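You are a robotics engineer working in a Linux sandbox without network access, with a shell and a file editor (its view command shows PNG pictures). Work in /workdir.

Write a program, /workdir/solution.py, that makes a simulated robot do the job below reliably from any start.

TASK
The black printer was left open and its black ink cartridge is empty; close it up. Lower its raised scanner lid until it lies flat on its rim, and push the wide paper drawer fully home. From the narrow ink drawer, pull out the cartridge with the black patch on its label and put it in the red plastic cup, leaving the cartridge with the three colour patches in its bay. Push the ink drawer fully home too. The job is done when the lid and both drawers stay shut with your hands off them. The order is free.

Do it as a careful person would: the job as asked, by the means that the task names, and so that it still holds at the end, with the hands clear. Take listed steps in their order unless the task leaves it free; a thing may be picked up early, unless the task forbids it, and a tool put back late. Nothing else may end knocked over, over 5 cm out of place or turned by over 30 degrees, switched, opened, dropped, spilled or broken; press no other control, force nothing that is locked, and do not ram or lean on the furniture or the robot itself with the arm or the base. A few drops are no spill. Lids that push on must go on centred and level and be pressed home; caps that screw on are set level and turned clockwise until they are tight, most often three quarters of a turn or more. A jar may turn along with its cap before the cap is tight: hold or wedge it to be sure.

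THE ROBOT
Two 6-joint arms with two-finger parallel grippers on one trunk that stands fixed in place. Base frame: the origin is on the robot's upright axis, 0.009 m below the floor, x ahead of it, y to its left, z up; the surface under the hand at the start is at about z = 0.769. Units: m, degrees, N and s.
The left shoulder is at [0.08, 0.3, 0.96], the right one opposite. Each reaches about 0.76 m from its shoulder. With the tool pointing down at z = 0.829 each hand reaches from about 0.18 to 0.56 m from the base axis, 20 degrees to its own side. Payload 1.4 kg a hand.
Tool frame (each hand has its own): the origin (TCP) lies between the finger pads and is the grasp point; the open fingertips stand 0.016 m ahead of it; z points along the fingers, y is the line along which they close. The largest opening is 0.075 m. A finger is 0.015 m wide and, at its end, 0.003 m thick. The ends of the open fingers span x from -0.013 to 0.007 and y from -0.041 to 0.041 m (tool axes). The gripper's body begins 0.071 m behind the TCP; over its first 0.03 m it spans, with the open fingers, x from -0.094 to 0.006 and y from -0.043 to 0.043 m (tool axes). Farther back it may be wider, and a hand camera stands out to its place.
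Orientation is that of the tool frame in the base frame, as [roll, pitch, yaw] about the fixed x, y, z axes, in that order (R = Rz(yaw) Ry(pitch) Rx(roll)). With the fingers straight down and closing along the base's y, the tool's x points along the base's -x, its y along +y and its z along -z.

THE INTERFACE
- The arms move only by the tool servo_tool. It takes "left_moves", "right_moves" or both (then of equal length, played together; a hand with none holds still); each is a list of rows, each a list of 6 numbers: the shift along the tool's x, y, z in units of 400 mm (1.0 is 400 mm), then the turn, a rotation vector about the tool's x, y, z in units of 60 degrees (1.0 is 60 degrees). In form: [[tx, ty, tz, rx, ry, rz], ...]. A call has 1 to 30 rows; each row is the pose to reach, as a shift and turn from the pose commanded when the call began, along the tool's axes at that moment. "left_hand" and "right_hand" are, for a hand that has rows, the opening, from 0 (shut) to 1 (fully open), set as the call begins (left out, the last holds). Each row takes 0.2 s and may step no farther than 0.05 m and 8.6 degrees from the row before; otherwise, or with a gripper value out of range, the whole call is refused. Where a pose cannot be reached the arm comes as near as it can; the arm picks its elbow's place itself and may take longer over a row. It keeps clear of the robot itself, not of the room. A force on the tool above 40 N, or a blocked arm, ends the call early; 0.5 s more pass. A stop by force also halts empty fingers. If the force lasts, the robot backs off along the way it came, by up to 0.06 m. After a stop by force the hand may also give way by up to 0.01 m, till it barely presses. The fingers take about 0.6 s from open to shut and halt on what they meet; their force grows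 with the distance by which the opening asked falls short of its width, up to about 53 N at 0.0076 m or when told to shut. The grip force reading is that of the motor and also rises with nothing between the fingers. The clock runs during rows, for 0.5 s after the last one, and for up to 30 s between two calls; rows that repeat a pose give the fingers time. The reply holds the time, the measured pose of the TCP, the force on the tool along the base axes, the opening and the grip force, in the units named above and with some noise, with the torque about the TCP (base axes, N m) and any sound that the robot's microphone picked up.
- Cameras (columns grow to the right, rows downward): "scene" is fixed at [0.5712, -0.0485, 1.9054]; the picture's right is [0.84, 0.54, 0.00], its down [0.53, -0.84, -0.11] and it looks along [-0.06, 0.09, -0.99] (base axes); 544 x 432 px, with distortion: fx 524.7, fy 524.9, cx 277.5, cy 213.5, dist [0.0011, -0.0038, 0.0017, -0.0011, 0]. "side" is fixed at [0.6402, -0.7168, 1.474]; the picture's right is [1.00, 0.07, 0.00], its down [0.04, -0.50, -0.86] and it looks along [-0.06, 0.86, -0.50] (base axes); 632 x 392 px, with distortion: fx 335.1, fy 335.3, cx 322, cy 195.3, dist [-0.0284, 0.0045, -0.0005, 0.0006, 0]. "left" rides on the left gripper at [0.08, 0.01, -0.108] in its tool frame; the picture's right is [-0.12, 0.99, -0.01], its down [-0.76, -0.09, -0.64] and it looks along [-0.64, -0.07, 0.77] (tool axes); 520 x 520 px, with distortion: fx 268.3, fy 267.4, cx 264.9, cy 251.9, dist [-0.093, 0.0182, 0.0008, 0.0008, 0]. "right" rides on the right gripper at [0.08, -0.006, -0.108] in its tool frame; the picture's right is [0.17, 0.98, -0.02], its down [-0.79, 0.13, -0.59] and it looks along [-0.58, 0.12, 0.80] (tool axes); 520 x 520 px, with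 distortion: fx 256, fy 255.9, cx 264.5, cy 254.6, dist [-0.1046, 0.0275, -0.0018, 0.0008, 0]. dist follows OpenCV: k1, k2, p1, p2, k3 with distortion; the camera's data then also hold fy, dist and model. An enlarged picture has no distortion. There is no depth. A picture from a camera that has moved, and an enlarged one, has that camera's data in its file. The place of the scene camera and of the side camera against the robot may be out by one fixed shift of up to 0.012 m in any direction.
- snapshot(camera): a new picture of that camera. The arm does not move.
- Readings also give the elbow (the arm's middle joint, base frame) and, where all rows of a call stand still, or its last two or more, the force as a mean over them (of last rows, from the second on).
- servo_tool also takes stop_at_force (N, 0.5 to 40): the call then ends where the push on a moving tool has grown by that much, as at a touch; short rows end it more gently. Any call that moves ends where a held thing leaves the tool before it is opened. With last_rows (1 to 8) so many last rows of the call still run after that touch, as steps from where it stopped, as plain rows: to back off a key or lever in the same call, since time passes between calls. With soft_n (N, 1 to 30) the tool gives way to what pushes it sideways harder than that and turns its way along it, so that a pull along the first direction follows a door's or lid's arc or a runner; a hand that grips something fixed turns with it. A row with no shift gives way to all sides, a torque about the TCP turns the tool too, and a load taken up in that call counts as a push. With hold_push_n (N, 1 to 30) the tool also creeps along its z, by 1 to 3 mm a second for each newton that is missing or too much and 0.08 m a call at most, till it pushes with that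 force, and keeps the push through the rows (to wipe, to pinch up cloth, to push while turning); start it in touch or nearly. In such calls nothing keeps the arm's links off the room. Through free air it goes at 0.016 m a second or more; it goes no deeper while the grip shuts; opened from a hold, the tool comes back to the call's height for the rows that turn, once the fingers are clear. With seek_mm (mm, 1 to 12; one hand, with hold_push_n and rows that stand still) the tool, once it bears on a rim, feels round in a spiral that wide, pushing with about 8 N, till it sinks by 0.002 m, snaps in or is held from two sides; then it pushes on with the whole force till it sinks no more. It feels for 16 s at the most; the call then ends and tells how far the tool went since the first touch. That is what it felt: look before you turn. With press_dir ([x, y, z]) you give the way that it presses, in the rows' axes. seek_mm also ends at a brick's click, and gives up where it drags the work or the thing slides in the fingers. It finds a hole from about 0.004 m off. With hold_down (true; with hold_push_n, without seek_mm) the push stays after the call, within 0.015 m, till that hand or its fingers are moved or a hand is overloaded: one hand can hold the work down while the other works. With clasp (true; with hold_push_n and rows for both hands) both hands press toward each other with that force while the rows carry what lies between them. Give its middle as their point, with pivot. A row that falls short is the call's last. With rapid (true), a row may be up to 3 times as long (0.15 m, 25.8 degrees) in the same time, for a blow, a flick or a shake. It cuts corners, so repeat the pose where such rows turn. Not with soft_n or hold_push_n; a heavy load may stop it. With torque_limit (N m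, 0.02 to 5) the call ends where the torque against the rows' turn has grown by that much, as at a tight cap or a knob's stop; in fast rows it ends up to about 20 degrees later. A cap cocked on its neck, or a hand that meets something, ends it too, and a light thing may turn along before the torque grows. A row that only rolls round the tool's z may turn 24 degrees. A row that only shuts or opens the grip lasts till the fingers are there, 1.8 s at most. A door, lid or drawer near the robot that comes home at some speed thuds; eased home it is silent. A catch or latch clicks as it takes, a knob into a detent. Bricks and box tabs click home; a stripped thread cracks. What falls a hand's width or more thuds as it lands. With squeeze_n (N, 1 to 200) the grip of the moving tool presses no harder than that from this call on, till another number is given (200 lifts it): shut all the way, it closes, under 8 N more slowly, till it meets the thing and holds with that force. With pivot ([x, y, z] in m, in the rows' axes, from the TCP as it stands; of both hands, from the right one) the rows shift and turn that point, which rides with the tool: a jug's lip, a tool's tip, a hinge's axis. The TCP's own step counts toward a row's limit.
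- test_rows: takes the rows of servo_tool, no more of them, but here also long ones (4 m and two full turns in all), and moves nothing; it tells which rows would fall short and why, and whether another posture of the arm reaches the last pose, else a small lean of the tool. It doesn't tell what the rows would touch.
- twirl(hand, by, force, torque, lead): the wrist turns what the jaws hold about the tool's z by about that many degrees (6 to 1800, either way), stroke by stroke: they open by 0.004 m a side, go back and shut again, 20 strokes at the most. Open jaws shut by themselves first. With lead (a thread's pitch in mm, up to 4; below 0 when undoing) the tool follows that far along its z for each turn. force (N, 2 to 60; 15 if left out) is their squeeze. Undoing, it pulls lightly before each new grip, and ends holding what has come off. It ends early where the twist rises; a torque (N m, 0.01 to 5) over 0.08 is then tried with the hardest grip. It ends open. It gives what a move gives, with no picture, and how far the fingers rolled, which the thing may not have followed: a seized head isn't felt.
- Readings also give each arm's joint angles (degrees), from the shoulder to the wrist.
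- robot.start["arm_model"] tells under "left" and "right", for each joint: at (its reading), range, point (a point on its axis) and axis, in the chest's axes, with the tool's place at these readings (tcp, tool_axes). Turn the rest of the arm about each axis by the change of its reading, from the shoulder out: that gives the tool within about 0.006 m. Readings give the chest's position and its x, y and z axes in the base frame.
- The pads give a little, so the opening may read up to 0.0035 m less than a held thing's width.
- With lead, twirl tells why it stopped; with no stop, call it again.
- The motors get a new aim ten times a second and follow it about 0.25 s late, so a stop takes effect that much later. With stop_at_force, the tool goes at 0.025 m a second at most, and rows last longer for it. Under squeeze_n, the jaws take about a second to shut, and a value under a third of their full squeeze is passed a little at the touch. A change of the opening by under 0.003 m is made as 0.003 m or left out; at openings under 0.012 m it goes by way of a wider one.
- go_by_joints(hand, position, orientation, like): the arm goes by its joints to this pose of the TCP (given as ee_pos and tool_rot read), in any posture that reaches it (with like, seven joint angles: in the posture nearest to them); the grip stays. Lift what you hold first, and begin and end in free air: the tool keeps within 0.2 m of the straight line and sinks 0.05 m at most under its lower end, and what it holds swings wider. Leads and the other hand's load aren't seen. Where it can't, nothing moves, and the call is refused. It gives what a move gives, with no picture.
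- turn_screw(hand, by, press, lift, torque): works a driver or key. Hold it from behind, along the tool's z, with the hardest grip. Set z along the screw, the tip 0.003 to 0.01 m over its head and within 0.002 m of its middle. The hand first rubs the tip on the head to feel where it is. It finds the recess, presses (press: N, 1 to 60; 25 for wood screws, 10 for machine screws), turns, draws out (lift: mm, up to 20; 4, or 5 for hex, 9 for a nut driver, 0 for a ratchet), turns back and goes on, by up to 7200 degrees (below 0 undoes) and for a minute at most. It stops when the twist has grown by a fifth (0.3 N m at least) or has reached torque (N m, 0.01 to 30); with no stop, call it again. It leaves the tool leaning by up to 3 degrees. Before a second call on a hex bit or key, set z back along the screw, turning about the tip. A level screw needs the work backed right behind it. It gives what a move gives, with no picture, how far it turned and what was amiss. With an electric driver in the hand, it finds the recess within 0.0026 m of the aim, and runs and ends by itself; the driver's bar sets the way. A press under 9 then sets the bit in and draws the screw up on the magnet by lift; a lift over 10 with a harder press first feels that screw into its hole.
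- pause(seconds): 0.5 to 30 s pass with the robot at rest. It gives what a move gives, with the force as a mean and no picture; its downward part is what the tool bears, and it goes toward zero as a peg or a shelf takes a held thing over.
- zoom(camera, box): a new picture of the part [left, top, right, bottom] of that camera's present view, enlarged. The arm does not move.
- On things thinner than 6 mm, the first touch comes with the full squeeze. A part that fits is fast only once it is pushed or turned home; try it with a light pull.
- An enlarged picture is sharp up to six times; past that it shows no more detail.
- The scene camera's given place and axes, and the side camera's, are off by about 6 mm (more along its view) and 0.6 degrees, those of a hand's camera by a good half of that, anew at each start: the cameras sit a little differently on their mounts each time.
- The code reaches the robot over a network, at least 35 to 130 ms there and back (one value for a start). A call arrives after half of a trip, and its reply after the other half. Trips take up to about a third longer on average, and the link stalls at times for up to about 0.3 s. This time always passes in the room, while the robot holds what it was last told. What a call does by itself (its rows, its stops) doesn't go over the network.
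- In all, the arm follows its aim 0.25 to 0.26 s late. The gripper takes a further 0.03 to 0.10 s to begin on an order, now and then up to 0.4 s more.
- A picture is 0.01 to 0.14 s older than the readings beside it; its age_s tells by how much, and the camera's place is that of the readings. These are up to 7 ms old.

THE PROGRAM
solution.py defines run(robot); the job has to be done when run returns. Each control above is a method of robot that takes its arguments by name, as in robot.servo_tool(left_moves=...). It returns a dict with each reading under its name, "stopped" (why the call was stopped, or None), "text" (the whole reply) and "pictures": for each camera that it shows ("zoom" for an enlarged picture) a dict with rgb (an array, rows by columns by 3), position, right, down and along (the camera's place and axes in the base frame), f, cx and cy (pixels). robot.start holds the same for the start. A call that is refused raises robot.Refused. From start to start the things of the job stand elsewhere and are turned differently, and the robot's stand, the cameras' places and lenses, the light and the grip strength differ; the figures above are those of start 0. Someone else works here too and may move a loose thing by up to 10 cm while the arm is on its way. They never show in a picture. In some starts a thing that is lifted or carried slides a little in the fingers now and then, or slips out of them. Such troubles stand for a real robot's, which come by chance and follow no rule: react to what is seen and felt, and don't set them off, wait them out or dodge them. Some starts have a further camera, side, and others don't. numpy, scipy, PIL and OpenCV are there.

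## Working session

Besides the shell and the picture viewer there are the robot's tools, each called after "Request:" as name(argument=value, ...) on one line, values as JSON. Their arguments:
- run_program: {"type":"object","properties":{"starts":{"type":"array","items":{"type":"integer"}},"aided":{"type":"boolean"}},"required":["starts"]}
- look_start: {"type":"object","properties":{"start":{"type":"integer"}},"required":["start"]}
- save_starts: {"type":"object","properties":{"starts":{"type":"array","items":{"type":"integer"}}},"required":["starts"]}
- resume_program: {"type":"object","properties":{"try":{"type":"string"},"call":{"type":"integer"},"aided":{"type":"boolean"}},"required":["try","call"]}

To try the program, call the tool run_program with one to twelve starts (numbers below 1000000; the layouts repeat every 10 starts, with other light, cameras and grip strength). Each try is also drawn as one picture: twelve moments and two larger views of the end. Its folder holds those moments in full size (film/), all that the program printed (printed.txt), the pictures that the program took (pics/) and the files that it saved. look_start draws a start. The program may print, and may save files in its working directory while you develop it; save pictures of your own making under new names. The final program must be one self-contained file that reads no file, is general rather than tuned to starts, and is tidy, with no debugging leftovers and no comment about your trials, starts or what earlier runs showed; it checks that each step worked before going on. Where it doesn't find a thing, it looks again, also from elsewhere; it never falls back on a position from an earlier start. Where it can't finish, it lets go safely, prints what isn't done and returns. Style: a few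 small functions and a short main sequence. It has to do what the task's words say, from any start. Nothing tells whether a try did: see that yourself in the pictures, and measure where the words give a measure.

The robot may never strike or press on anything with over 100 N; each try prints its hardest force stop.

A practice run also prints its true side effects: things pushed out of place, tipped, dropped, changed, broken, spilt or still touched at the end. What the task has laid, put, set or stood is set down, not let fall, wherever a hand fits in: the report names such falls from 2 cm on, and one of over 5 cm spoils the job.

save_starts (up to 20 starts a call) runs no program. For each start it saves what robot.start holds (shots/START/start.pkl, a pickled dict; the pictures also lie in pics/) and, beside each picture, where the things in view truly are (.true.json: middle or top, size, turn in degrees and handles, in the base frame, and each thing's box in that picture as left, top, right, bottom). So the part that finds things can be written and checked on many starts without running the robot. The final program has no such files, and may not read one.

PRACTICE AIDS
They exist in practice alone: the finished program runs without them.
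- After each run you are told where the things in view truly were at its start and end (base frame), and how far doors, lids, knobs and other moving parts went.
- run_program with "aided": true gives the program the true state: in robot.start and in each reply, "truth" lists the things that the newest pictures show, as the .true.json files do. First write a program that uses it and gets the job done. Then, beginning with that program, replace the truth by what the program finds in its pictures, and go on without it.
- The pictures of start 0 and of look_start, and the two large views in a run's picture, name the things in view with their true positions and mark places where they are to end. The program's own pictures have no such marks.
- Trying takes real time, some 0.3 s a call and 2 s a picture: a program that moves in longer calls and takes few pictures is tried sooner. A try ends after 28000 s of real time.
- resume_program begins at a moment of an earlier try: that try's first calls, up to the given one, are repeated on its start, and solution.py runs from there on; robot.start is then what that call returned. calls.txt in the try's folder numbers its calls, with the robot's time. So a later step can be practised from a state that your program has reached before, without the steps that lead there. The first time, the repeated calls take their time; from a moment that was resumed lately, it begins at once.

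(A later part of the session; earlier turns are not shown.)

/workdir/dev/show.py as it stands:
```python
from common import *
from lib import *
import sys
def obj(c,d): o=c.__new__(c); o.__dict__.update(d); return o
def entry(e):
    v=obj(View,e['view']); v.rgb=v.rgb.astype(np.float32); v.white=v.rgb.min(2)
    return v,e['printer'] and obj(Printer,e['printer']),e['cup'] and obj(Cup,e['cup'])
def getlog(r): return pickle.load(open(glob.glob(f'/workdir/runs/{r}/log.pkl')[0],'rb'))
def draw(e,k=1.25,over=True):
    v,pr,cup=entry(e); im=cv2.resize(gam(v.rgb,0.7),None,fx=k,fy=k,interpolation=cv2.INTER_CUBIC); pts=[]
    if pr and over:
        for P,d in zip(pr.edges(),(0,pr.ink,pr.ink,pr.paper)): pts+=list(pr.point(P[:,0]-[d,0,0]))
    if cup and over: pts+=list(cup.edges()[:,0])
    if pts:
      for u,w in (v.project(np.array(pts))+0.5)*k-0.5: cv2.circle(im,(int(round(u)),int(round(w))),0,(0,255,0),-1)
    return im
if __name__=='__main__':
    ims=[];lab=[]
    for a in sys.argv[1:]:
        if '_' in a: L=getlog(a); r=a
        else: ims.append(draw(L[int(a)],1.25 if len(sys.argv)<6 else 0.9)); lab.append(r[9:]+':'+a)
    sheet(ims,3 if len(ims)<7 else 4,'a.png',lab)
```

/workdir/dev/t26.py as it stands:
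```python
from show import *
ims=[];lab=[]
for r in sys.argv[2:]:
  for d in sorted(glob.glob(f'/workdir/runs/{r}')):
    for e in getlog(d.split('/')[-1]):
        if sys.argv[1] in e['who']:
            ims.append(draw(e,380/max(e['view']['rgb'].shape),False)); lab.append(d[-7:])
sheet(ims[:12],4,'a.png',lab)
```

Request:
run_program(starts=[70,71,72,73,74,75], aided=true)

```text
start 70: the program ran to its end; ended at 222 s after 138 calls; force stops 0; side effects: none; picture: runs/033_start70/film.png
truly, at the start (base frame, m): printer scanner lid middle [0.826, 0.171, 0.982], turned to 28.0 degrees (shut 0.0, open 70.0); printer paper drawer middle [0.707, 0.168, 0.779], slid to 0.08 (shut 0.0, open 0.29); black ink cartridge middle [0.606, 0.025, 0.812], turned 91.0 degrees; plastic cup middle [0.565, -0.203, 0.803], turned 39.0 degrees; printer ink drawer middle [0.611, 0.009, 0.802], slid to 0.0966 (shut 0.0, open 0.1); power adapter middle [0.401, 0.422, 0.707], turned -103.0 degrees; printer power key middle [0.623, 0.278, 0.876], slid to -0.0 (shut 0.0, open 0.003); printer copy key middle [0.623, 0.25, 0.876], slid to -0.0 (shut 0.0, open 0.003); printer photo key middle [0.624, 0.222, 0.876], slid to -0.0 (shut 0.0, open 0.003); printer scan key middle [0.625, 0.194, 0.876], slid to -0.0 (shut 0.0, open 0.003); printer test page key middle [0.625, 0.167, 0.876], slid to -0.0 (shut 0.0, open 0.003); printer head clean key middle [0.626, 0.139, 0.876], slid to -0.0 (shut 0.0, open 0.003); black tape roll middle [0.544, 0.503, 0.692], turned 3.0 degrees; stack of copy paper middle [0.715, 0.168, 0.784], turned -89.0 degrees; wooden plaque middle [0.421, 0.595, 0.681], turned -93.0 degrees; colour ink cartridge middle [0.607, -0.006, 0.812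], turned -89.0 degrees
truly, at the end (base frame, m): printer scanner lid middle [0.806, 0.17, 0.906], turned to -0.0 degrees (shut 0.0, open 70.0); printer paper drawer middle [0.787, 0.17, 0.779], slid to 0.0 (shut 0.0, open 0.29); black ink cartridge middle [0.565, -0.203, 0.825], turned 103.0 degrees; plastic cup middle [0.565, -0.203, 0.803], turned 39.0 degrees; printer ink drawer middle [0.708, 0.012, 0.802], slid to 0.0 (shut 0.0, open 0.1)
truly, parts that move: printer scanner lid turns from 0 (shut) to 70 (open) degrees: 28 at the start, -0 to 28 on the way, -0 at the end; printer paper drawer slides from 0 (shut) to 290 (open) mm: 80 at the start, -0 to 80 on the way, 0 at the end; printer ink drawer slides from 0 (shut) to 100 (open) mm: 96.6 at the start, -0 to 100 on the way, 0 at the end; printer power key slides from 0 (shut) to 3 (open) mm: -0 at the start, -0 to -0 on the way, -0 at the end; printer copy key slides from 0 (shut) to 3 (open) mm: -0 at the start, -0 to -0 on the way, -0 at the end; printer photo key slides from 0 (shut) to 3 (open) mm: -0 at the start, -0 to -0 on the way, -0 at the end; printer scan key slides from 0 (shut) to 3 (open) mm: -0 at the start, -0 to -0 on the way, -0 at the end; printer test page key slides from 0 (shut) to 3 (open) mm: -0 at the start, -0 to -0 on the way, -0 at the end
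The printer is closed up and the cartridge is in the cup.

start 71: the program ran to its end; ended at 206 s after 125 calls; force stops 0; side effects: none; picture: runs/033_start71/film.png
truly, at the start (base frame, m): printer scanner lid middle [0.735, 0.192, 0.979], turned to 28.5 degrees (shut 0.0, open 70.0); printer paper drawer middle [0.616, 0.189, 0.775], slid to 0.08 (shut 0.0, open 0.29); black ink cartridge middle [0.519, 0.046, 0.808], turned -89.0 degrees; plastic cup middle [0.396, -0.27, 0.799], turned 66.0 degrees; printer ink drawer middle [0.523, 0.031, 0.797], slid to 0.0932 (shut 0.0, open 0.1); printer power key middle [0.532, 0.3, 0.872], slid to -0.0 (shut 0.0, open 0.003); printer copy key middle [0.532, 0.272, 0.872], slid to -0.0 (shut 0.0, open 0.003); printer photo key middle [0.533, 0.244, 0.872], slid to -0.0 (shut 0.0, open 0.003); printer scan key middle [0.534, 0.216, 0.872], slid to -0.0 (shut 0.0, open 0.003); printer test page key middle [0.534, 0.188, 0.872], slid to -0.0 (shut 0.0, open 0.003); printer head clean key middle [0.535, 0.16, 0.872], slid to -0.0 (shut 0.0, open 0.003); power adapter middle [0.344, 0.439, 0.686], turned 155.0 degrees; stack of copy paper middle [0.624, 0.19, 0.779], turned -89.0 degrees; statement envelope middle [0.651, -0.36, 0.766], turned -52.0 degrees; black tape roll middle [0.452, 0.524, 0.688], turned -177.0 degrees; printer output tray middle [0.678, 0.191, 0.8], slid to 0.0 (shut 0.0, open 0.15)
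truly, at the end (base frame, m): printer scanner lid middle [0.715, 0.192, 0.901], turned to -0.0 degrees (shut 0.0, open 70.0); printer paper drawer middle [0.696, 0.191, 0.775], slid to 0.0 (shut 0.0, open 0.29); black ink cartridge middle [0.397, -0.27, 0.812], turned -153.0 degrees; plastic cup middle [0.396, -0.27, 0.799], turned 66.0 degrees; printer ink drawer middle [0.617, 0.033, 0.797], slid to 0.0 (shut 0.0, open 0.1); printer power key middle [0.532, 0.3, 0.872], slid to -0.0 (shut 0.0, open 0.003); printer copy key middle [0.532, 0.272, 0.872], slid to -0.0 (shut 0.0, open 0.003); printer photo key middle [0.533, 0.244, 0.872], slid to -0.0 (shut 0.0, open 0.003); printer scan key middle [0.534, 0.216, 0.872], slid to -0.0 (shut 0.0, open 0.003); printer test page key middle [0.534, 0.188, 0.872], slid to -0.0 (shut 0.0, open 0.003); printer head clean key middle [0.535, 0.16, 0.872], slid to -0.0 (shut 0.0, open 0.003)
truly, parts that move: printer scanner lid turns from 0 (shut) to 70 (open) degrees: 28.5 at the start, -0 to 28.5 on the way, -0 at the end; printer paper drawer slides from 0 (shut) to 290 (open) mm: 80 at the start, 0 to 80 on the way, 0 at the end; printer ink drawer slides from 0 (shut) to 100 (open) mm: 93.2 at the start, -0 to 96.3 on the way, 0 at the end; printer power key slides from 0 (shut) to 3 (open) mm: -0 at the start, -0 to -0 on the way, -0 at the end; printer copy key slides from 0 (shut) to 3 (open) mm: -0 at the start, -0 to -0 on the way, -0 at the end; printer photo key slides from 0 (shut) to 3 (open) mm: -0 at the start, -0 to -0 on the way, -0 at the end; printer scan key slides from 0 (shut) to 3 (open) mm: -0 at the start, -0 to -0 on the way, -0 at the end; printer test page key slides from 0 (shut) to 3 (open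) mm: -0 at the start, -0 to -0 on the way, -0 at the end
The printer is closed up and the cartridge is in the cup.

start 72: the program ran to its end; ended at 220 s after 137 calls; force stops 0; side effects: none; picture: runs/033_start72/film.png
truly, at the start (base frame, m): printer scanner lid middle [0.759, 0.171, 0.983], turned to 30.0 degrees (shut 0.0, open 70.0); printer paper drawer middle [0.638, 0.182, 0.775], slid to 0.08 (shut 0.0, open 0.29); black ink cartridge middle [0.525, 0.051, 0.808], turned -96.0 degrees; plastic cup middle [0.33, -0.215, 0.799], turned -56.0 degrees; printer ink drawer middle [0.527, 0.035, 0.797], slid to 0.0933 (shut 0.0, open 0.1); printer copy key middle [0.565, 0.274, 0.872], slid to -0.0 (shut 0.0, open 0.003); printer power key middle [0.568, 0.302, 0.872], slid to -0.0 (shut 0.0, open 0.003); printer photo key middle [0.562, 0.246, 0.872], slid to -0.0 (shut 0.0, open 0.003); printer scan key middle [0.56, 0.218, 0.872], slid to -0.0 (shut 0.0, open 0.003); printer test page key middle [0.557, 0.19, 0.872], slid to -0.0 (shut 0.0, open 0.003); printer head clean key middle [0.554, 0.162, 0.872], slid to -0.0 (shut 0.0, open 0.003); power adapter middle [0.35, 0.451, 0.707], turned -124.0 degrees; perforated monitor riser middle [0.673, -0.303, 0.821], turned -103.0 degrees; stack of copy paper middle [0.646, 0.182, 0.779], turned -96.0 degrees; colour ink cartridge middle [0.522, 0.021, 0.808], turned -96.0 degrees; statement envelope middle [0.7, -0.339, 0.766], turned -53.0 degrees
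truly, at the end (base frame, m): printer scanner lid middle [0.737, 0.173, 0.901], turned to -0.0 degrees (shut 0.0, open 70.0); printer paper drawer middle [0.718, 0.175, 0.775], slid to 0.0 (shut 0.0, open 0.29); black ink cartridge middle [0.33, -0.215, 0.818], turned -172.0 degrees; plastic cup middle [0.33, -0.215, 0.799], turned -56.0 degrees; printer ink drawer middle [0.62, 0.027, 0.797], slid to 0.0 (shut 0.0, open 0.1); printer copy key middle [0.565, 0.274, 0.872], slid to -0.0 (shut 0.0, open 0.003); printer power key middle [0.568, 0.302, 0.872], slid to -0.0 (shut 0.0, open 0.003); printer photo key middle [0.562, 0.246, 0.872], slid to -0.0 (shut 0.0, open 0.003); printer scan key middle [0.56, 0.218, 0.872], slid to -0.0 (shut 0.0, open 0.003); printer test page key middle [0.557, 0.19, 0.872], slid to -0.0 (shut 0.0, open 0.003); printer head clean key middle [0.554, 0.162, 0.872], slid to -0.0 (shut 0.0, open 0.003)
truly, parts that move: printer scanner lid turns from 0 (shut) to 70 (open) degrees: 30 at the start, -0 to 30 on the way, -0 at the end; printer paper drawer slides from 0 (shut) to 290 (open) mm: 80 at the start, -0 to 80 on the way, 0 at the end; printer ink drawer slides from 0 (shut) to 100 (open) mm: 93.3 at the start, -0 to 94.6 on the way, 0 at the end; printer copy key slides from 0 (shut) to 3 (open) mm: -0 at the start, -0 to -0 on the way, -0 at the end; printer power key slides from 0 (shut) to 3 (open) mm: -0 at the start, -0 to -0 on the way, -0 at the end; printer photo key slides from 0 (shut) to 3 (open) mm: -0 at the start, -0 to -0 on the way, -0 at the end; printer scan key slides from 0 (shut) to 3 (open) mm: -0 at the start, -0 to -0 on the way, -0 at the end; printer test page key slides from 0 (shut) to 3 (open) mm: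 -0 at the start, -0 to -0 on the way, -0 at the end
The printer is closed up and the cartridge is in the cup.

start 73: the program ran to its end; ended at 209 s after 135 calls; force stops 0; side effects: none; picture: runs/033_start73/film.png
truly, at the start (base frame, m): printer scanner lid middle [0.704, 0.101, 0.976], turned to 27.1 degrees (shut 0.0, open 70.0); printer paper drawer middle [0.587, 0.098, 0.776], slid to 0.08 (shut 0.0, open 0.29); black ink cartridge middle [0.487, -0.046, 0.809], turned 92.0 degrees; plastic cup middle [0.318, -0.129, 0.8], turned 23.0 degrees; printer ink drawer middle [0.492, -0.061, 0.798], slid to 0.0961 (shut 0.0, open 0.1); printer power key middle [0.502, 0.208, 0.873], slid to -0.0 (shut 0.0, open 0.003); printer copy key middle [0.503, 0.18, 0.873], slid to -0.0 (shut 0.0, open 0.003); printer photo key middle [0.503, 0.152, 0.873], slid to -0.0 (shut 0.0, open 0.003); printer scan key middle [0.504, 0.124, 0.873], slid to -0.0 (shut 0.0, open 0.003); power adapter middle [0.298, 0.364, 0.709], turned -110.0 degrees; printer test page key middle [0.505, 0.096, 0.873], slid to -0.0 (shut 0.0, open 0.003); black tape roll middle [0.421, 0.432, 0.688], turned 3.0 degrees; colour ink cartridge middle [0.488, -0.077, 0.809], turned -88.0 degrees; printer head clean key middle [0.506, 0.068, 0.873], slid to -0.0 (shut 0.0, open 0.003); statement envelope middle [0.61, -0.434, 0.767], turned -131.0 degrees; stack of copy paper middle [0.594, 0.098, 0.78], turned -88.0 degrees
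truly, at the end (base frame, m): printer scanner lid middle [0.685, 0.101, 0.902], turned to -0.0 degrees (shut 0.0, open 70.0); printer paper drawer middle [0.667, 0.1, 0.776], slid to 0.0 (shut 0.0, open 0.29); black ink cartridge middle [0.319, -0.129, 0.817], turned 11.0 degrees; plastic cup middle [0.319, -0.129, 0.8], turned 24.0 degrees; printer ink drawer middle [0.588, -0.059, 0.798], slid to 0.0 (shut 0.0, open 0.1); printer power key middle [0.502, 0.208, 0.873], slid to -0.0 (shut 0.0, open 0.003); printer copy key middle [0.503, 0.18, 0.873], slid to -0.0 (shut 0.0, open 0.003); printer photo key middle [0.503, 0.152, 0.873], slid to -0.0 (shut 0.0, open 0.003); printer scan key middle [0.504, 0.124, 0.873], slid to -0.0 (shut 0.0, open 0.003); printer test page key middle [0.505, 0.096, 0.873], slid to -0.0 (shut 0.0, open 0.003); printer head clean key middle [0.506, 0.068, 0.873], slid to -0.0 (shut 0.0, open 0.003); power adapter middle [0.298, 0.364, 0.709], turned -110.0 degrees
truly, parts that move: printer scanner lid turns from 0 (shut) to 70 (open) degrees: 27.1 at the start, -0 to 27.1 on the way, -0 at the end; printer paper drawer slides from 0 (shut) to 290 (open) mm: 80 at the start, -0 to 80 on the way, 0 at the end; printer ink drawer slides from 0 (shut) to 100 (open) mm: 96.1 at the start, -0 to 96.6 on the way, 0 at the end; printer power key slides from 0 (shut) to 3 (open) mm: -0 at the start, -0 to -0 on the way, -0 at the end; printer copy key slides from 0 (shut) to 3 (open) mm: -0 at the start, -0 to -0 on the way, -0 at the end; printer photo key slides from 0 (shut) to 3 (open) mm: -0 at the start, -0 to -0 on the way, -0 at the end; printer scan key slides from 0 (shut) to 3 (open) mm: -0 at the start, -0 to -0 on the way, -0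 at the end; printer test page key slides from 0 (shut) to 3 (open) mm: -0 at the start, -0 to -0 on the way, -0 at the end
The printer is closed up and the cartridge is in the cup.

start 74: the program ran to its end; ended at 218 s after 133 calls; force stops 0; side effects: none; picture: runs/033_start74/film.png
truly, at the start (base frame, m): printer scanner lid middle [0.815, 0.096, 0.97], turned to 30.0 degrees (shut 0.0, open 70.0); printer paper drawer middle [0.694, 0.107, 0.763], slid to 0.08 (shut 0.0, open 0.29); black ink cartridge middle [0.582, -0.025, 0.796], turned -95.0 degrees; plastic cup middle [0.469, -0.156, 0.787], turned -142.0 degrees; printer ink drawer middle [0.585, -0.04, 0.785], slid to 0.0929 (shut 0.0, open 0.1); printer power key middle [0.623, 0.226, 0.86], slid to -0.0 (shut 0.0, open 0.003); power adapter middle [0.457, 0.397, 0.673], turned 133.0 degrees; printer copy key middle [0.621, 0.198, 0.86], slid to -0.0 (shut 0.0, open 0.003); printer photo key middle [0.618, 0.17, 0.86], slid to -0.0 (shut 0.0, open 0.003); printer scan key middle [0.615, 0.143, 0.86], slid to -0.0 (shut 0.0, open 0.003); printer test page key middle [0.613, 0.115, 0.86], slid to -0.0 (shut 0.0, open 0.003); printer head clean key middle [0.61, 0.087, 0.86], slid to -0.0 (shut 0.0, open 0.003); black tape roll middle [0.57, 0.458, 0.676], turned -4.0 degrees; colour ink cartridge middle [0.579, -0.055, 0.796], turned -95.0 degrees; perforated monitor riser middle [0.714, -0.394, 0.808], turned -78.0 degrees; statement envelope middle [0.69, -0.405, 0.754], turned -105.0 degrees
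truly, at the end (base frame, m): printer scanner lid middle [0.793, 0.098, 0.889], turned to -0.0 degrees (shut 0.0, open 70.0); printer paper drawer middle [0.774, 0.1, 0.763], slid to 0.0 (shut 0.0, open 0.29); black ink cartridge middle [0.469, -0.154, 0.811], turned -143.0 degrees; plastic cup middle [0.468, -0.154, 0.787], turned -142.0 degrees; printer ink drawer middle [0.677, -0.049, 0.785], slid to 0.0 (shut 0.0, open 0.1)
truly, parts that move: printer scanner lid turns from 0 (shut) to 70 (open) degrees: 30 at the start, -0 to 30 on the way, -0 at the end; printer paper drawer slides from 0 (shut) to 290 (open) mm: 80 at the start, 0 to 80 on the way, 0 at the end; printer ink drawer slides from 0 (shut) to 100 (open) mm: 92.9 at the start, -0 to 100 on the way, 0 at the end; printer power key slides from 0 (shut) to 3 (open) mm: -0 at the start, -0 to -0 on the way, -0 at the end; printer copy key slides from 0 (shut) to 3 (open) mm: -0 at the start, -0 to -0 on the way, -0 at the end; printer photo key slides from 0 (shut) to 3 (open) mm: -0 at the start, -0 to -0 on the way, -0 at the end; printer scan key slides from 0 (shut) to 3 (open) mm: -0 at the start, -0 to -0 on the way, -0 at the end; printer test page key slides from 0 (shut) to 3 (open) mm: -0 at the start, -0 to -0 on the way, -0 at the end
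The printer is closed up and the cartridge is in the cup.

start 75: the program ran to its end; ended at 233 s after 132 calls; force stops 0; side effects: none; picture: runs/033_start75/film.png
truly, at the start (base frame, m): printer scanner lid middle [0.397, 0.694, 0.999], turned to 35.5 degrees (shut 0.0, open 70.0); printer paper drawer middle [0.313, 0.594, 0.778], slid to 0.08 (shut 0.0, open 0.29); black ink cartridge middle [0.352, 0.421, 0.811], turned 140.0 degrees; plastic cup middle [0.371, 0.232, 0.803], turned -121.0 degrees; printer ink drawer middle [0.367, 0.415, 0.8], slid to 0.1 (shut 0.0, open 0.1); colour ink cartridge middle [0.376, 0.401, 0.811], turned -40.0 degrees; printer head clean key middle [0.282, 0.514, 0.875], slid to -0.0 (shut 0.0, open 0.003); printer test page key middle [0.261, 0.532, 0.875], slid to -0.0 (shut 0.0, open 0.003); printer scan key middle [0.239, 0.55, 0.875], slid to -0.0 (shut 0.0, open 0.003); printer photo key middle [0.218, 0.568, 0.875], slid to -0.0 (shut 0.0, open 0.003); stack of copy paper middle [0.319, 0.6, 0.782], turned -40.0 degrees; printer copy key middle [0.197, 0.586, 0.875], slid to -0.0 (shut 0.0, open 0.003); printer output tray middle [0.354, 0.642, 0.803], slid to 0.0 (shut 0.0, open 0.15); desk pencil drawer middle [0.656, 0.119, 0.698], slid to 0.0 (shut 0.0, open 0.28); printer power key middle [0.175, 0.604, 0.875], slid to -0.0 (shut 0.0, open 0.003); printer middle [0.369, 0.66, 0.832], turned -40.0 degrees
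truly, at the end (base frame, m): printer scanner lid middle [0.377, 0.67, 0.905], turned to -0.0 degrees (shut 0.0, open 70.0); printer paper drawer middle [0.365, 0.655, 0.778], slid to 0.0 (shut 0.0, open 0.29); black ink cartridge middle [0.369, 0.231, 0.821], turned 137.0 degrees; plastic cup middle [0.37, 0.23, 0.803], turned -121.0 degrees; printer ink drawer middle [0.431, 0.491, 0.8], slid to 0.0 (shut 0.0, open 0.1); printer head clean key middle [0.282, 0.514, 0.875], slid to -0.0 (shut 0.0, open 0.003); printer test page key middle [0.261, 0.532, 0.875], slid to -0.0 (shut 0.0, open 0.003); printer scan key middle [0.239, 0.55, 0.875], slid to -0.0 (shut 0.0, open 0.003); printer photo key middle [0.218, 0.568, 0.875], slid to -0.0 (shut 0.0, open 0.003); printer copy key middle [0.197, 0.586, 0.875], slid to -0.0 (shut 0.0, open 0.003); printer power key middle [0.175, 0.604, 0.875], slid to -0.0 (shut 0.0, open 0.003); colour ink cartridge middle [0.44, 0.478, 0.811], turned -40.0 degrees
truly, parts that move: printer scanner lid turns from 0 (shut) to 70 (open) degrees: 35.5 at the start, -0 to 35.5 on the way, -0 at the end; printer paper drawer slides from 0 (shut) to 290 (open) mm: 80 at the start, -0 to 80 on the way, 0 at the end; printer ink drawer slides from 0 (shut) to 100 (open) mm: 100 at the start, -0 to 100 on the way, 0 at the end; printer head clean key slides from 0 (shut) to 3 (open) mm: -0 at the start, -0 to -0 on the way, -0 at the end; printer test page key slides from 0 (shut) to 3 (open) mm: -0 at the start, -0 to -0 on the way, -0 at the end; printer scan key slides from 0 (shut) to 3 (open) mm: -0 at the start, -0 to -0 on the way, -0 at the end; printer photo key slides from 0 (shut) to 3 (open) mm: -0 at the start, -0 to -0 on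 the way, -0 at the end; printer copy key slides from 0 (shut) to 3 (open) mm: -0 at the start, -0 to -0 on the way, -0 at the end
The printer is closed up and the cartridge is in the cup.
```

```bash
cd /workdir/dev; python3 summ.py 033; for d in ../runs/032_* ../runs/033_*; do echo $d $(grep '^  lid' $d/out.txt) $(grep -o ' l[0-9.]* ' $d/out.txt | head -1); done; python3 t26.py find_lid '033*'
```

```text
== 033_start70 The printer is closed up and the cartridge is in the cup.
   37r pull z44[0 0 -15 2 21] | cup 1[-90 -368 34]
    click F1.7 [-7 -163 58]  click F2.3 [-19 98 16]  click F13.7 [21 138 142]
== 033_start71 The printer is closed up and the cartridge is in the cup.
   39l pull z45[4 5 -15 2 21] 45l hove z121[8 3 -21 2 21] | cup 1[-170 -455 34]
    click F1.6 [-7 -163 55]  click F2.2 [-16 -98 17]  click F7.8 [22 119 143]
== 033_start72 The printer is closed up and the cartridge is in the cup.
   41l pull z46[4 2 -14 1 21] | cup 1[-208 -425 34]
    click F1.5 [-4 -160 58]  click F2.3 [-18 -100 14]  click F12.1 [20 -42 146]
== 033_start73 The printer is closed up and the cartridge is in the cup.
   41l pull z46[5 2 -15 2 21] 51l put_ z102[0 2 -14 1 21] | cup 1[-214 -220 34]
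    click F1.5 [-4 -162 56]  click F2.3 [-15 -96 12]  click F12.3 [22 160 142]
== 033_start74 The printer is closed up and the cartridge is in the cup.
   38l pull z43[3 3 -17 2 21] | cup 1[-140 -283 34]
    click F1.4 [-4 -163 56]  click F1.9 [-15 99 16]  click F8.4 [23 122 143]
== 033_start75 The printer is closed up and the cartridge is in the cup.
     cup None
   39l pull z52[1 3 -13 2 21] | cup 1[-179 -277 35] 57[-182 -278 35]
    click F1.3 [-4 -164 58]  click F1.9 [-15 99 14]  click F12.8 [21 -160 144]
../runs/032_start65 lid 36.0 l
../runs/033_start70 lid 29.0 l
../runs/033_start71 lid 28.5 l
../runs/033_start72 lid 29.0 l
../runs/033_start73 lid 27.0 l
../runs/033_start74 lid 31.0 l
../runs/033_start75 lid 39.0 l
```

View /workdir/tmp/a.png

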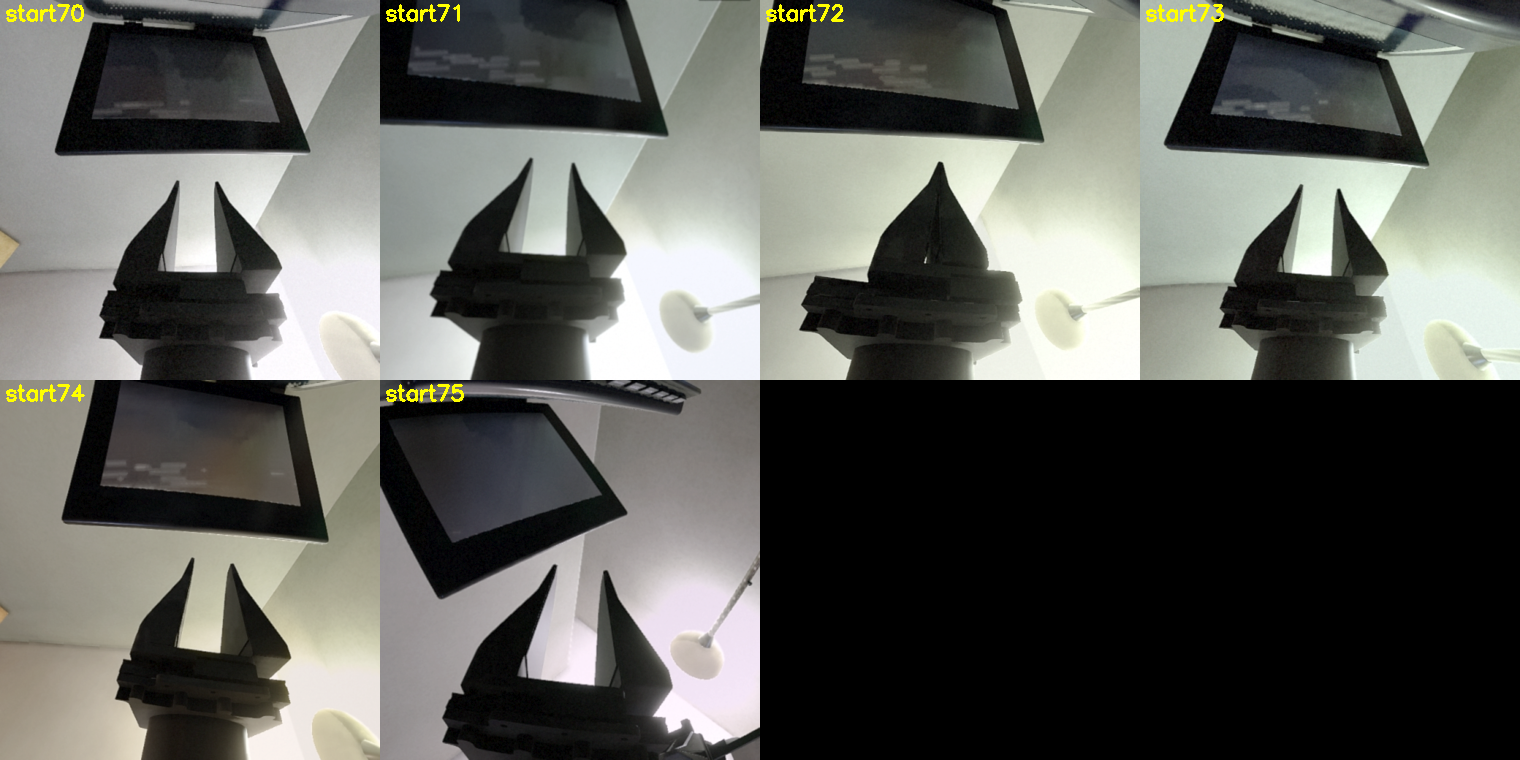

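Request:
run_program(starts=[76,77,78,79,87,88], aided=true)

```text
start 76: the program ran to its end; ended at 238 s after 154 calls; force stops 0; side effects: none; picture: runs/034_start76/film.png
truly, at the start (base frame, m): printer scanner lid middle [0.849, 0.1, 0.983], turned to 32.2 degrees (shut 0.0, open 70.0); printer paper drawer middle [0.725, 0.114, 0.77], slid to 0.08 (shut 0.0, open 0.29); black ink cartridge middle [0.602, -0.014, 0.803], turned 83.0 degrees; plastic cup middle [0.562, -0.233, 0.795], turned 107.0 degrees; printer ink drawer middle [0.605, -0.03, 0.793], slid to 0.1 (shut 0.0, open 0.1); power adapter middle [0.475, 0.409, 0.681], turned 172.0 degrees; printer power key middle [0.656, 0.235, 0.867], slid to -0.0 (shut 0.0, open 0.003); printer copy key middle [0.653, 0.207, 0.867], slid to -0.0 (shut 0.0, open 0.003); printer photo key middle [0.65, 0.179, 0.867], slid to -0.0 (shut 0.0, open 0.003); printer scan key middle [0.647, 0.152, 0.867], slid to -0.0 (shut 0.0, open 0.003); printer test page key middle [0.644, 0.124, 0.867], slid to -0.0 (shut 0.0, open 0.003); printer head clean key middle [0.64, 0.096, 0.867], slid to -0.0 (shut 0.0, open 0.003); black tape roll middle [0.608, 0.468, 0.682], turned -5.0 degrees; colour ink cartridge middle [0.599, -0.044, 0.803], turned -97.0 degrees; wooden plaque middle [0.499, 0.576, 0.672], turned -101.0 degrees; perforated monitor riser middle [0.735, -0.467, 0.814], turned -104.0 degrees
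truly, at the end (base frame, m): printer scanner lid middle [0.823, 0.103, 0.897], turned to -0.0 degrees (shut 0.0, open 70.0); printer paper drawer middle [0.804, 0.105, 0.77], slid to 0.0 (shut 0.0, open 0.29); black ink cartridge middle [0.561, -0.234, 0.812], turned 95.0 degrees; plastic cup middle [0.561, -0.234, 0.795], turned 108.0 degrees; printer ink drawer middle [0.704, -0.041, 0.793], slid to 0.0 (shut 0.0, open 0.1)
truly, parts that move: printer scanner lid turns from 0 (shut) to 70 (open) degrees: 32.2 at the start, 0 to 32.2 on the way, -0 at the end; printer paper drawer slides from 0 (shut) to 290 (open) mm: 80 at the start, -0 to 80 on the way, 0 at the end; printer ink drawer slides from 0 (shut) to 100 (open) mm: 100 at the start, -0 to 100 on the way, 0 at the end; printer power key slides from 0 (shut) to 3 (open) mm: -0 at the start, -0 to -0 on the way, -0 at the end; printer copy key slides from 0 (shut) to 3 (open) mm: -0 at the start, -0 to -0 on the way, -0 at the end; printer photo key slides from 0 (shut) to 3 (open) mm: -0 at the start, -0 to -0 on the way, -0 at the end; printer scan key slides from 0 (shut) to 3 (open) mm: -0 at the start, -0 to -0 on the way, -0 at the end; printer test page key slides from 0 (shut) to 3 (open) mm: -0 at the start, -0 to -0 on the way, -0 at the end
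The printer is closed up and the cartridge is in the cup.

start 77: the program ran to its end; ended at 225 s after 137 calls; force stops 0; side effects: none; picture: runs/034_start77/film.png
truly, at the start (base frame, m): printer scanner lid middle [0.766, 0.2, 0.99], turned to 32.3 degrees (shut 0.0, open 70.0); printer paper drawer middle [0.641, 0.194, 0.777], slid to 0.08 (shut 0.0, open 0.29); black ink cartridge middle [0.549, 0.047, 0.81], turned -87.0 degrees; plastic cup middle [0.51, -0.16, 0.801], turned 95.0 degrees; printer ink drawer middle [0.554, 0.032, 0.799], slid to 0.0925 (shut 0.0, open 0.1); printer power key middle [0.554, 0.301, 0.874], slid to -0.0 (shut 0.0, open 0.003); printer copy key middle [0.555, 0.273, 0.874], slid to -0.0 (shut 0.0, open 0.003); printer photo key middle [0.557, 0.245, 0.874], slid to -0.0 (shut 0.0, open 0.003); printer scan key middle [0.558, 0.218, 0.874], slid to -0.0 (shut 0.0, open 0.003); printer test page key middle [0.559, 0.19, 0.874], slid to -0.0 (shut 0.0, open 0.003); printer head clean key middle [0.561, 0.162, 0.874], slid to -0.0 (shut 0.0, open 0.003); power adapter middle [0.336, 0.444, 0.687], turned -176.0 degrees; stack of copy paper middle [0.649, 0.194, 0.781], turned -87.0 degrees; black tape roll middle [0.468, 0.524, 0.69], turned -176.0 degrees; colour ink cartridge middle [0.55, 0.017, 0.81], turned -87.0 degrees; printer output tray middle [0.704, 0.197, 0.802], slid to 0.0 (shut 0.0, open 0.15)
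truly, at the end (base frame, m): printer scanner lid middle [0.74, 0.199, 0.903], turned to -0.0 degrees (shut 0.0, open 70.0); printer paper drawer middle [0.721, 0.198, 0.777], slid to 0.0 (shut 0.0, open 0.29); black ink cartridge middle [0.51, -0.16, 0.822], turned -140.0 degrees; plastic cup middle [0.51, -0.16, 0.801], turned 95.0 degrees; printer ink drawer middle [0.646, 0.037, 0.799], slid to 0.0 (shut 0.0, open 0.1); printer power key middle [0.554, 0.301, 0.874], slid to -0.0 (shut 0.0, open 0.003); printer copy key middle [0.555, 0.273, 0.874], slid to -0.0 (shut 0.0, open 0.003); printer photo key middle [0.557, 0.245, 0.874], slid to -0.0 (shut 0.0, open 0.003); printer scan key middle [0.558, 0.218, 0.874], slid to -0.0 (shut 0.0, open 0.003); printer test page key middle [0.559, 0.19, 0.874], slid to -0.0 (shut 0.0, open 0.003); printer head clean key middle [0.561, 0.162, 0.874], slid to -0.0 (shut 0.0, open 0.003)
truly, parts that move: printer scanner lid turns from 0 (shut) to 70 (open) degrees: 32.3 at the start, -0 to 32.3 on the way, -0 at the end; printer paper drawer slides from 0 (shut) to 290 (open) mm: 80 at the start, -0 to 80 on the way, 0 at the end; printer ink drawer slides from 0 (shut) to 100 (open) mm: 92.5 at the start, -0 to 92.8 on the way, 0 at the end; printer power key slides from 0 (shut) to 3 (open) mm: -0 at the start, -0 to -0 on the way, -0 at the end; printer copy key slides from 0 (shut) to 3 (open) mm: -0 at the start, -0 to -0 on the way, -0 at the end; printer photo key slides from 0 (shut) to 3 (open) mm: -0 at the start, -0 to -0 on the way, -0 at the end; printer scan key slides from 0 (shut) to 3 (open) mm: -0 at the start, -0 to -0 on the way, -0 at the end; printer test page key slides from 0 (shut) to 3 (open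) mm: -0 at the start, -0 to -0 on the way, -0 at the end
The printer is closed up and the cartridge is in the cup.

start 78: the program ran to its end; ended at 212 s after 123 calls; force stops 0; side effects: none; picture: runs/034_start78/film.png
truly, at the start (base frame, m): printer scanner lid middle [0.383, 0.735, 0.991], turned to 34.2 degrees (shut 0.0, open 70.0); printer paper drawer middle [0.301, 0.637, 0.773], slid to 0.08 (shut 0.0, open 0.29); black ink cartridge middle [0.341, 0.464, 0.806], turned 140.0 degrees; plastic cup middle [0.398, 0.233, 0.797], turned 151.0 degrees; printer ink drawer middle [0.356, 0.457, 0.796], slid to 0.1 (shut 0.0, open 0.1); colour ink cartridge middle [0.365, 0.444, 0.806], turned -40.0 degrees; printer head clean key middle [0.27, 0.556, 0.87], slid to -0.0 (shut 0.0, open 0.003); printer test page key middle [0.249, 0.574, 0.87], slid to -0.0 (shut 0.0, open 0.003); printer scan key middle [0.227, 0.592, 0.87], slid to -0.0 (shut 0.0, open 0.003); desk pencil drawer middle [0.646, 0.163, 0.694], slid to 0.0 (shut 0.0, open 0.28); printer photo key middle [0.206, 0.61, 0.87], slid to -0.0 (shut 0.0, open 0.003); stack of copy paper middle [0.306, 0.643, 0.777], turned -40.0 degrees; perforated monitor riser middle [0.781, 0.325, 0.818], turned -30.0 degrees; printer copy key middle [0.184, 0.628, 0.87], slid to -0.0 (shut 0.0, open 0.003); printer output tray middle [0.342, 0.685, 0.798], slid to 0.0 (shut 0.0, open 0.15); printer power key middle [0.163, 0.646, 0.87], slid to -0.0 (shut 0.0, open 0.003)
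truly, at the end (base frame, m): printer scanner lid middle [0.365, 0.713, 0.9], turned to -0.0 degrees (shut 0.0, open 70.0); printer paper drawer middle [0.353, 0.698, 0.773], slid to 0.0 (shut 0.0, open 0.29); black ink cartridge middle [0.397, 0.234, 0.822], turned 126.0 degrees; plastic cup middle [0.397, 0.233, 0.797], turned 151.0 degrees; printer ink drawer middle [0.42, 0.534, 0.796], slid to 0.0 (shut 0.0, open 0.1); printer head clean key middle [0.27, 0.556, 0.87], slid to -0.0 (shut 0.0, open 0.003); printer test page key middle [0.249, 0.574, 0.87], slid to -0.0 (shut 0.0, open 0.003); printer scan key middle [0.227, 0.592, 0.87], slid to -0.0 (shut 0.0, open 0.003); printer photo key middle [0.206, 0.61, 0.87], slid to -0.0 (shut 0.0, open 0.003); printer copy key middle [0.184, 0.628, 0.87], slid to -0.0 (shut 0.0, open 0.003); colour ink cartridge middle [0.429, 0.521, 0.806], turned -40.0 degrees; printer power key middle [0.163, 0.646, 0.87], slid to -0.0 (shut 0.0, open 0.003)
truly, parts that move: printer scanner lid turns from 0 (shut) to 70 (open) degrees: 34.2 at the start, -0 to 34.2 on the way, -0 at the end; printer paper drawer slides from 0 (shut) to 290 (open) mm: 80 at the start, -0 to 80 on the way, 0 at the end; printer ink drawer slides from 0 (shut) to 100 (open) mm: 100 at the start, -0 to 100 on the way, 0 at the end; printer head clean key slides from 0 (shut) to 3 (open) mm: -0 at the start, -0 to -0 on the way, -0 at the end; printer test page key slides from 0 (shut) to 3 (open) mm: -0 at the start, -0 to -0 on the way, -0 at the end; printer scan key slides from 0 (shut) to 3 (open) mm: -0 at the start, -0 to -0 on the way, -0 at the end; desk pencil drawer slides from 0 (shut) to 280 (open) mm: 0 at the start, 0 to 0 on the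 way, 0 at the end; printer photo key slides from 0 (shut) to 3 (open) mm: -0 at the start, -0 to -0 on the way, -0 at the end
The printer is closed up and the cartridge is in the cup.

start 79: the program ran to its end; ended at 248 s after 148 calls; force stops 0; side effects: none; picture: runs/034_start79/film.png
truly, at the start (base frame, m): printer scanner lid middle [0.817, -0.041, 0.965], turned to 25.1 degrees (shut 0.0, open 70.0); printer paper drawer middle [0.739, 0.044, 0.769], slid to 0.08 (shut 0.0, open 0.29); black ink cartridge middle [0.562, 0.027, 0.802], turned 43.0 degrees; plastic cup middle [0.346, -0.123, 0.795], turned -28.0 degrees; printer ink drawer middle [0.554, 0.013, 0.791], slid to 0.1 (shut 0.0, open 0.1); perforated monitor riser middle [0.438, -0.355, 0.812], turned -121.0 degrees; statement envelope middle [0.393, -0.413, 0.76], turned -155.0 degrees; printer cord middle [0.606, -0.509, 0.767]; colour ink cartridge middle [0.54, 0.006, 0.802], turned -137.0 degrees; printer head clean key middle [0.663, 0.085, 0.866], slid to -0.0 (shut 0.0, open 0.003); printer test page key middle [0.683, 0.104, 0.866], slid to -0.0 (shut 0.0, open 0.003); printer scan key middle [0.704, 0.123, 0.866], slid to -0.0 (shut 0.0, open 0.003); printer photo key middle [0.725, 0.142, 0.866], slid to -0.0 (shut 0.0, open 0.003); printer copy key middle [0.745, 0.161, 0.866], slid to -0.0 (shut 0.0, open 0.003); printer power key middle [0.766, 0.18, 0.866], slid to -0.0 (shut 0.0, open 0.003); power adapter middle [0.722, 0.433, 0.704], turned -80.0 degrees
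truly, at the end (base frame, m): printer scanner lid middle [0.806, -0.029, 0.896], turned to -0.0 degrees (shut 0.0, open 70.0); printer paper drawer middle [0.793, -0.015, 0.769], slid to 0.0 (shut 0.0, open 0.29); black ink cartridge middle [0.345, -0.122, 0.816], turned 35.0 degrees; plastic cup middle [0.345, -0.122, 0.795], turned -29.0 degrees; printer ink drawer middle [0.622, -0.06, 0.791], slid to 0.0 (shut 0.0, open 0.1); perforated monitor riser middle [0.438, -0.355, 0.812], turned -121.0 degrees; statement envelope middle [0.393, -0.413, 0.76], turned -155.0 degrees
truly, parts that move: printer scanner lid turns from 0 (shut) to 70 (open) degrees: 25.1 at the start, -0 to 25.1 on the way, -0 at the end; printer paper drawer slides from 0 (shut) to 290 (open) mm: 80 at the start, -0 to 80 on the way, 0 at the end; printer ink drawer slides from 0 (shut) to 100 (open) mm: 100 at the start, 0 to 100 on the way, 0 at the end; printer head clean key slides from 0 (shut) to 3 (open) mm: -0 at the start, -0 to -0 on the way, -0 at the end; printer test page key slides from 0 (shut) to 3 (open) mm: -0 at the start, -0 to -0 on the way, -0 at the end; printer scan key slides from 0 (shut) to 3 (open) mm: -0 at the start, -0 to -0 on the way, -0 at the end; printer photo key slides from 0 (shut) to 3 (open) mm: -0 at the start, -0 to -0 on the way, -0 at the end; printer copy key slides from 0 (shut) to 3 (open) mm: -0 at the start, -0 to -0 on the way, -0 at the end
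shut paper - the fingertip has got over its front
The printer is closed up and the cartridge is in the cup.

start 87: the program ran to its end; ended at 219 s after 137 calls; force stops 0; side effects: none; picture: runs/034_start87/film.png
truly, at the start (base frame, m): printer scanner lid middle [0.766, 0.2, 0.99], turned to 32.3 degrees (shut 0.0, open 70.0); printer paper drawer middle [0.641, 0.194, 0.777], slid to 0.08 (shut 0.0, open 0.29); black ink cartridge middle [0.549, 0.047, 0.81], turned -87.0 degrees; plastic cup middle [0.51, -0.16, 0.801], turned 95.0 degrees; printer ink drawer middle [0.554, 0.032, 0.799], slid to 0.0925 (shut 0.0, open 0.1); printer power key middle [0.554, 0.301, 0.874], slid to -0.0 (shut 0.0, open 0.003); printer copy key middle [0.555, 0.273, 0.874], slid to -0.0 (shut 0.0, open 0.003); printer photo key middle [0.557, 0.245, 0.874], slid to -0.0 (shut 0.0, open 0.003); printer scan key middle [0.558, 0.218, 0.874], slid to -0.0 (shut 0.0, open 0.003); printer test page key middle [0.559, 0.19, 0.874], slid to -0.0 (shut 0.0, open 0.003); printer head clean key middle [0.561, 0.162, 0.874], slid to -0.0 (shut 0.0, open 0.003); power adapter middle [0.336, 0.444, 0.687], turned -176.0 degrees; stack of copy paper middle [0.649, 0.194, 0.781], turned -87.0 degrees; black tape roll middle [0.468, 0.524, 0.69], turned -176.0 degrees; colour ink cartridge middle [0.55, 0.017, 0.81], turned -87.0 degrees; printer output tray middle [0.704, 0.197, 0.802], slid to 0.0 (shut 0.0, open 0.15)
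truly, at the end (base frame, m): printer scanner lid middle [0.74, 0.199, 0.903], turned to -0.0 degrees (shut 0.0, open 70.0); printer paper drawer middle [0.721, 0.198, 0.777], slid to 0.0 (shut 0.0, open 0.29); black ink cartridge middle [0.51, -0.16, 0.822], turned -137.0 degrees; plastic cup middle [0.51, -0.16, 0.801], turned 95.0 degrees; printer ink drawer middle [0.646, 0.037, 0.799], slid to 0.0 (shut 0.0, open 0.1); printer power key middle [0.554, 0.301, 0.874], slid to -0.0 (shut 0.0, open 0.003); printer copy key middle [0.555, 0.273, 0.874], slid to -0.0 (shut 0.0, open 0.003); printer photo key middle [0.557, 0.245, 0.874], slid to -0.0 (shut 0.0, open 0.003); printer scan key middle [0.558, 0.218, 0.874], slid to -0.0 (shut 0.0, open 0.003); printer test page key middle [0.559, 0.19, 0.874], slid to -0.0 (shut 0.0, open 0.003); printer head clean key middle [0.561, 0.162, 0.874], slid to -0.0 (shut 0.0, open 0.003)
truly, parts that move: printer scanner lid turns from 0 (shut) to 70 (open) degrees: 32.3 at the start, -0 to 32.3 on the way, -0 at the end; printer paper drawer slides from 0 (shut) to 290 (open) mm: 80 at the start, -0 to 80 on the way, 0 at the end; printer ink drawer slides from 0 (shut) to 100 (open) mm: 92.5 at the start, -0 to 100 on the way, 0 at the end; printer power key slides from 0 (shut) to 3 (open) mm: -0 at the start, -0 to -0 on the way, -0 at the end; printer copy key slides from 0 (shut) to 3 (open) mm: -0 at the start, -0 to -0 on the way, -0 at the end; printer photo key slides from 0 (shut) to 3 (open) mm: -0 at the start, -0 to -0 on the way, -0 at the end; printer scan key slides from 0 (shut) to 3 (open) mm: -0 at the start, -0 to -0 on the way, -0 at the end; printer test page key slides from 0 (shut) to 3 (open)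 mm: -0 at the start, -0 to -0 on the way, -0 at the end
The printer is closed up and the cartridge is in the cup.

start 88: the program ran to its end; ended at 206 s after 122 calls; force stops 0; side effects: none; picture: runs/034_start88/film.png
truly, at the start (base frame, m): printer scanner lid middle [0.383, 0.735, 0.991], turned to 34.2 degrees (shut 0.0, open 70.0); printer paper drawer middle [0.301, 0.637, 0.773], slid to 0.08 (shut 0.0, open 0.29); black ink cartridge middle [0.341, 0.464, 0.806], turned 140.0 degrees; plastic cup middle [0.398, 0.233, 0.797], turned 151.0 degrees; printer ink drawer middle [0.356, 0.457, 0.796], slid to 0.1 (shut 0.0, open 0.1); colour ink cartridge middle [0.365, 0.444, 0.806], turned -40.0 degrees; printer head clean key middle [0.27, 0.556, 0.87], slid to -0.0 (shut 0.0, open 0.003); printer test page key middle [0.249, 0.574, 0.87], slid to -0.0 (shut 0.0, open 0.003); printer scan key middle [0.227, 0.592, 0.87], slid to -0.0 (shut 0.0, open 0.003); desk pencil drawer middle [0.646, 0.163, 0.694], slid to 0.0 (shut 0.0, open 0.28); printer photo key middle [0.206, 0.61, 0.87], slid to -0.0 (shut 0.0, open 0.003); stack of copy paper middle [0.306, 0.643, 0.777], turned -40.0 degrees; perforated monitor riser middle [0.781, 0.325, 0.818], turned -30.0 degrees; printer copy key middle [0.184, 0.628, 0.87], slid to -0.0 (shut 0.0, open 0.003); printer output tray middle [0.342, 0.685, 0.798], slid to 0.0 (shut 0.0, open 0.15); printer power key middle [0.163, 0.646, 0.87], slid to -0.0 (shut 0.0, open 0.003)
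truly, at the end (base frame, m): printer scanner lid middle [0.365, 0.713, 0.9], turned to -0.0 degrees (shut 0.0, open 70.0); printer paper drawer middle [0.353, 0.698, 0.773], slid to 0.0 (shut 0.0, open 0.29); black ink cartridge middle [0.399, 0.235, 0.822], turned 133.0 degrees; plastic cup middle [0.398, 0.234, 0.797], turned 151.0 degrees; printer ink drawer middle [0.42, 0.534, 0.796], slid to 0.0 (shut 0.0, open 0.1); printer head clean key middle [0.27, 0.556, 0.87], slid to -0.0 (shut 0.0, open 0.003); printer test page key middle [0.249, 0.574, 0.87], slid to -0.0 (shut 0.0, open 0.003); printer scan key middle [0.227, 0.592, 0.87], slid to -0.0 (shut 0.0, open 0.003); printer photo key middle [0.206, 0.61, 0.87], slid to -0.0 (shut 0.0, open 0.003); printer copy key middle [0.184, 0.628, 0.87], slid to -0.0 (shut 0.0, open 0.003); colour ink cartridge middle [0.429, 0.521, 0.806], turned -40.0 degrees; printer power key middle [0.163, 0.646, 0.87], slid to -0.0 (shut 0.0, open 0.003)
truly, parts that move: printer scanner lid turns from 0 (shut) to 70 (open) degrees: 34.2 at the start, -0 to 34.2 on the way, -0 at the end; printer paper drawer slides from 0 (shut) to 290 (open) mm: 80 at the start, -0 to 80 on the way, 0 at the end; printer ink drawer slides from 0 (shut) to 100 (open) mm: 100 at the start, -0 to 100 on the way, 0 at the end; printer head clean key slides from 0 (shut) to 3 (open) mm: -0 at the start, -0 to -0 on the way, -0 at the end; printer test page key slides from 0 (shut) to 3 (open) mm: -0 at the start, -0 to -0 on the way, -0 at the end; printer scan key slides from 0 (shut) to 3 (open) mm: -0 at the start, -0 to -0 on the way, -0 at the end; desk pencil drawer slides from 0 (shut) to 280 (open) mm: 0 at the start, 0 to 0 on the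 way, 0 at the end; printer photo key slides from 0 (shut) to 3 (open) mm: -0 at the start, -0 to -0 on the way, -0 at the end
The printer is closed up and the cartridge is in the cup.
```

```bash
cd /workdir/dev; python3 summ.py 034; for d in ../runs/034_*; do echo $d $(grep '^  lid' $d/out.txt); done
```

```text
== 034_start76 The printer is closed up and the cartridge is in the cup.
   37r pull z44[-3 -1 -14 1 21] 46r put_ z111[-2 1 -9 1 21] | cup 1[-62 -364 35]
    click F1.6 [-9 -157 61]  click F2.1 [-7 99 13]  click F14.1 [27 104 134]
== 034_start77 The printer is closed up and the cartridge is in the cup.
   40l pull z44[5 2 -15 1 21] 50l put_ z102[0 0 -16 1 21] | cup 1[-89 -347 34]
    click F1.4 [-4 -163 55]  click F1.7 [-15 -96 15]  click F13.5 [21 118 140]
== 034_start78 The printer is closed up and the cartridge is in the cup.
     cup None
   38l pull z53[1 2 -14 2 21] | cup 1[-188 -333 34]
    click F1.8 [-4 -164 56]  click F1.6 [-17 98 13]  click F7.0 [22 -155 147]
== 034_start79 shut paper - the fingertip has got over its front
The printer is closed up and the cartridge is in the cup.
   38l pull z44[-3 1 -15 1 21] | cup 1[-83 -402 36]
    click F2.1 [-2 -164 64]  click F3.7 [-11 -101 6]  click F6.3 [22 -160 139]
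== 034_start87 The printer is closed up and the cartridge is in the cup.
   41l pull z44[5 2 -16 2 21] | cup 1[-89 -347 34]
    click F1.2 [-7 -161 58]  click F2.6 [-18 -95 15]  click F9.7 [22 27 145]
== 034_start88 The printer is closed up and the cartridge is in the cup.
   37l pull z52[3 2 -13 1 21] | cup 1[-188 -333 34]
    click F1.6 [-3 -163 57]  click F2.1 [-16 96 14]  click F8.7 [22 -142 149]
../runs/034_start76 lid 33.0
../runs/034_start77 lid 33.5
../runs/034_start78 lid 35.0
../runs/034_start79 lid 22.5
../runs/034_start87 lid 32.5
../runs/034_start88 lid 34.5
```

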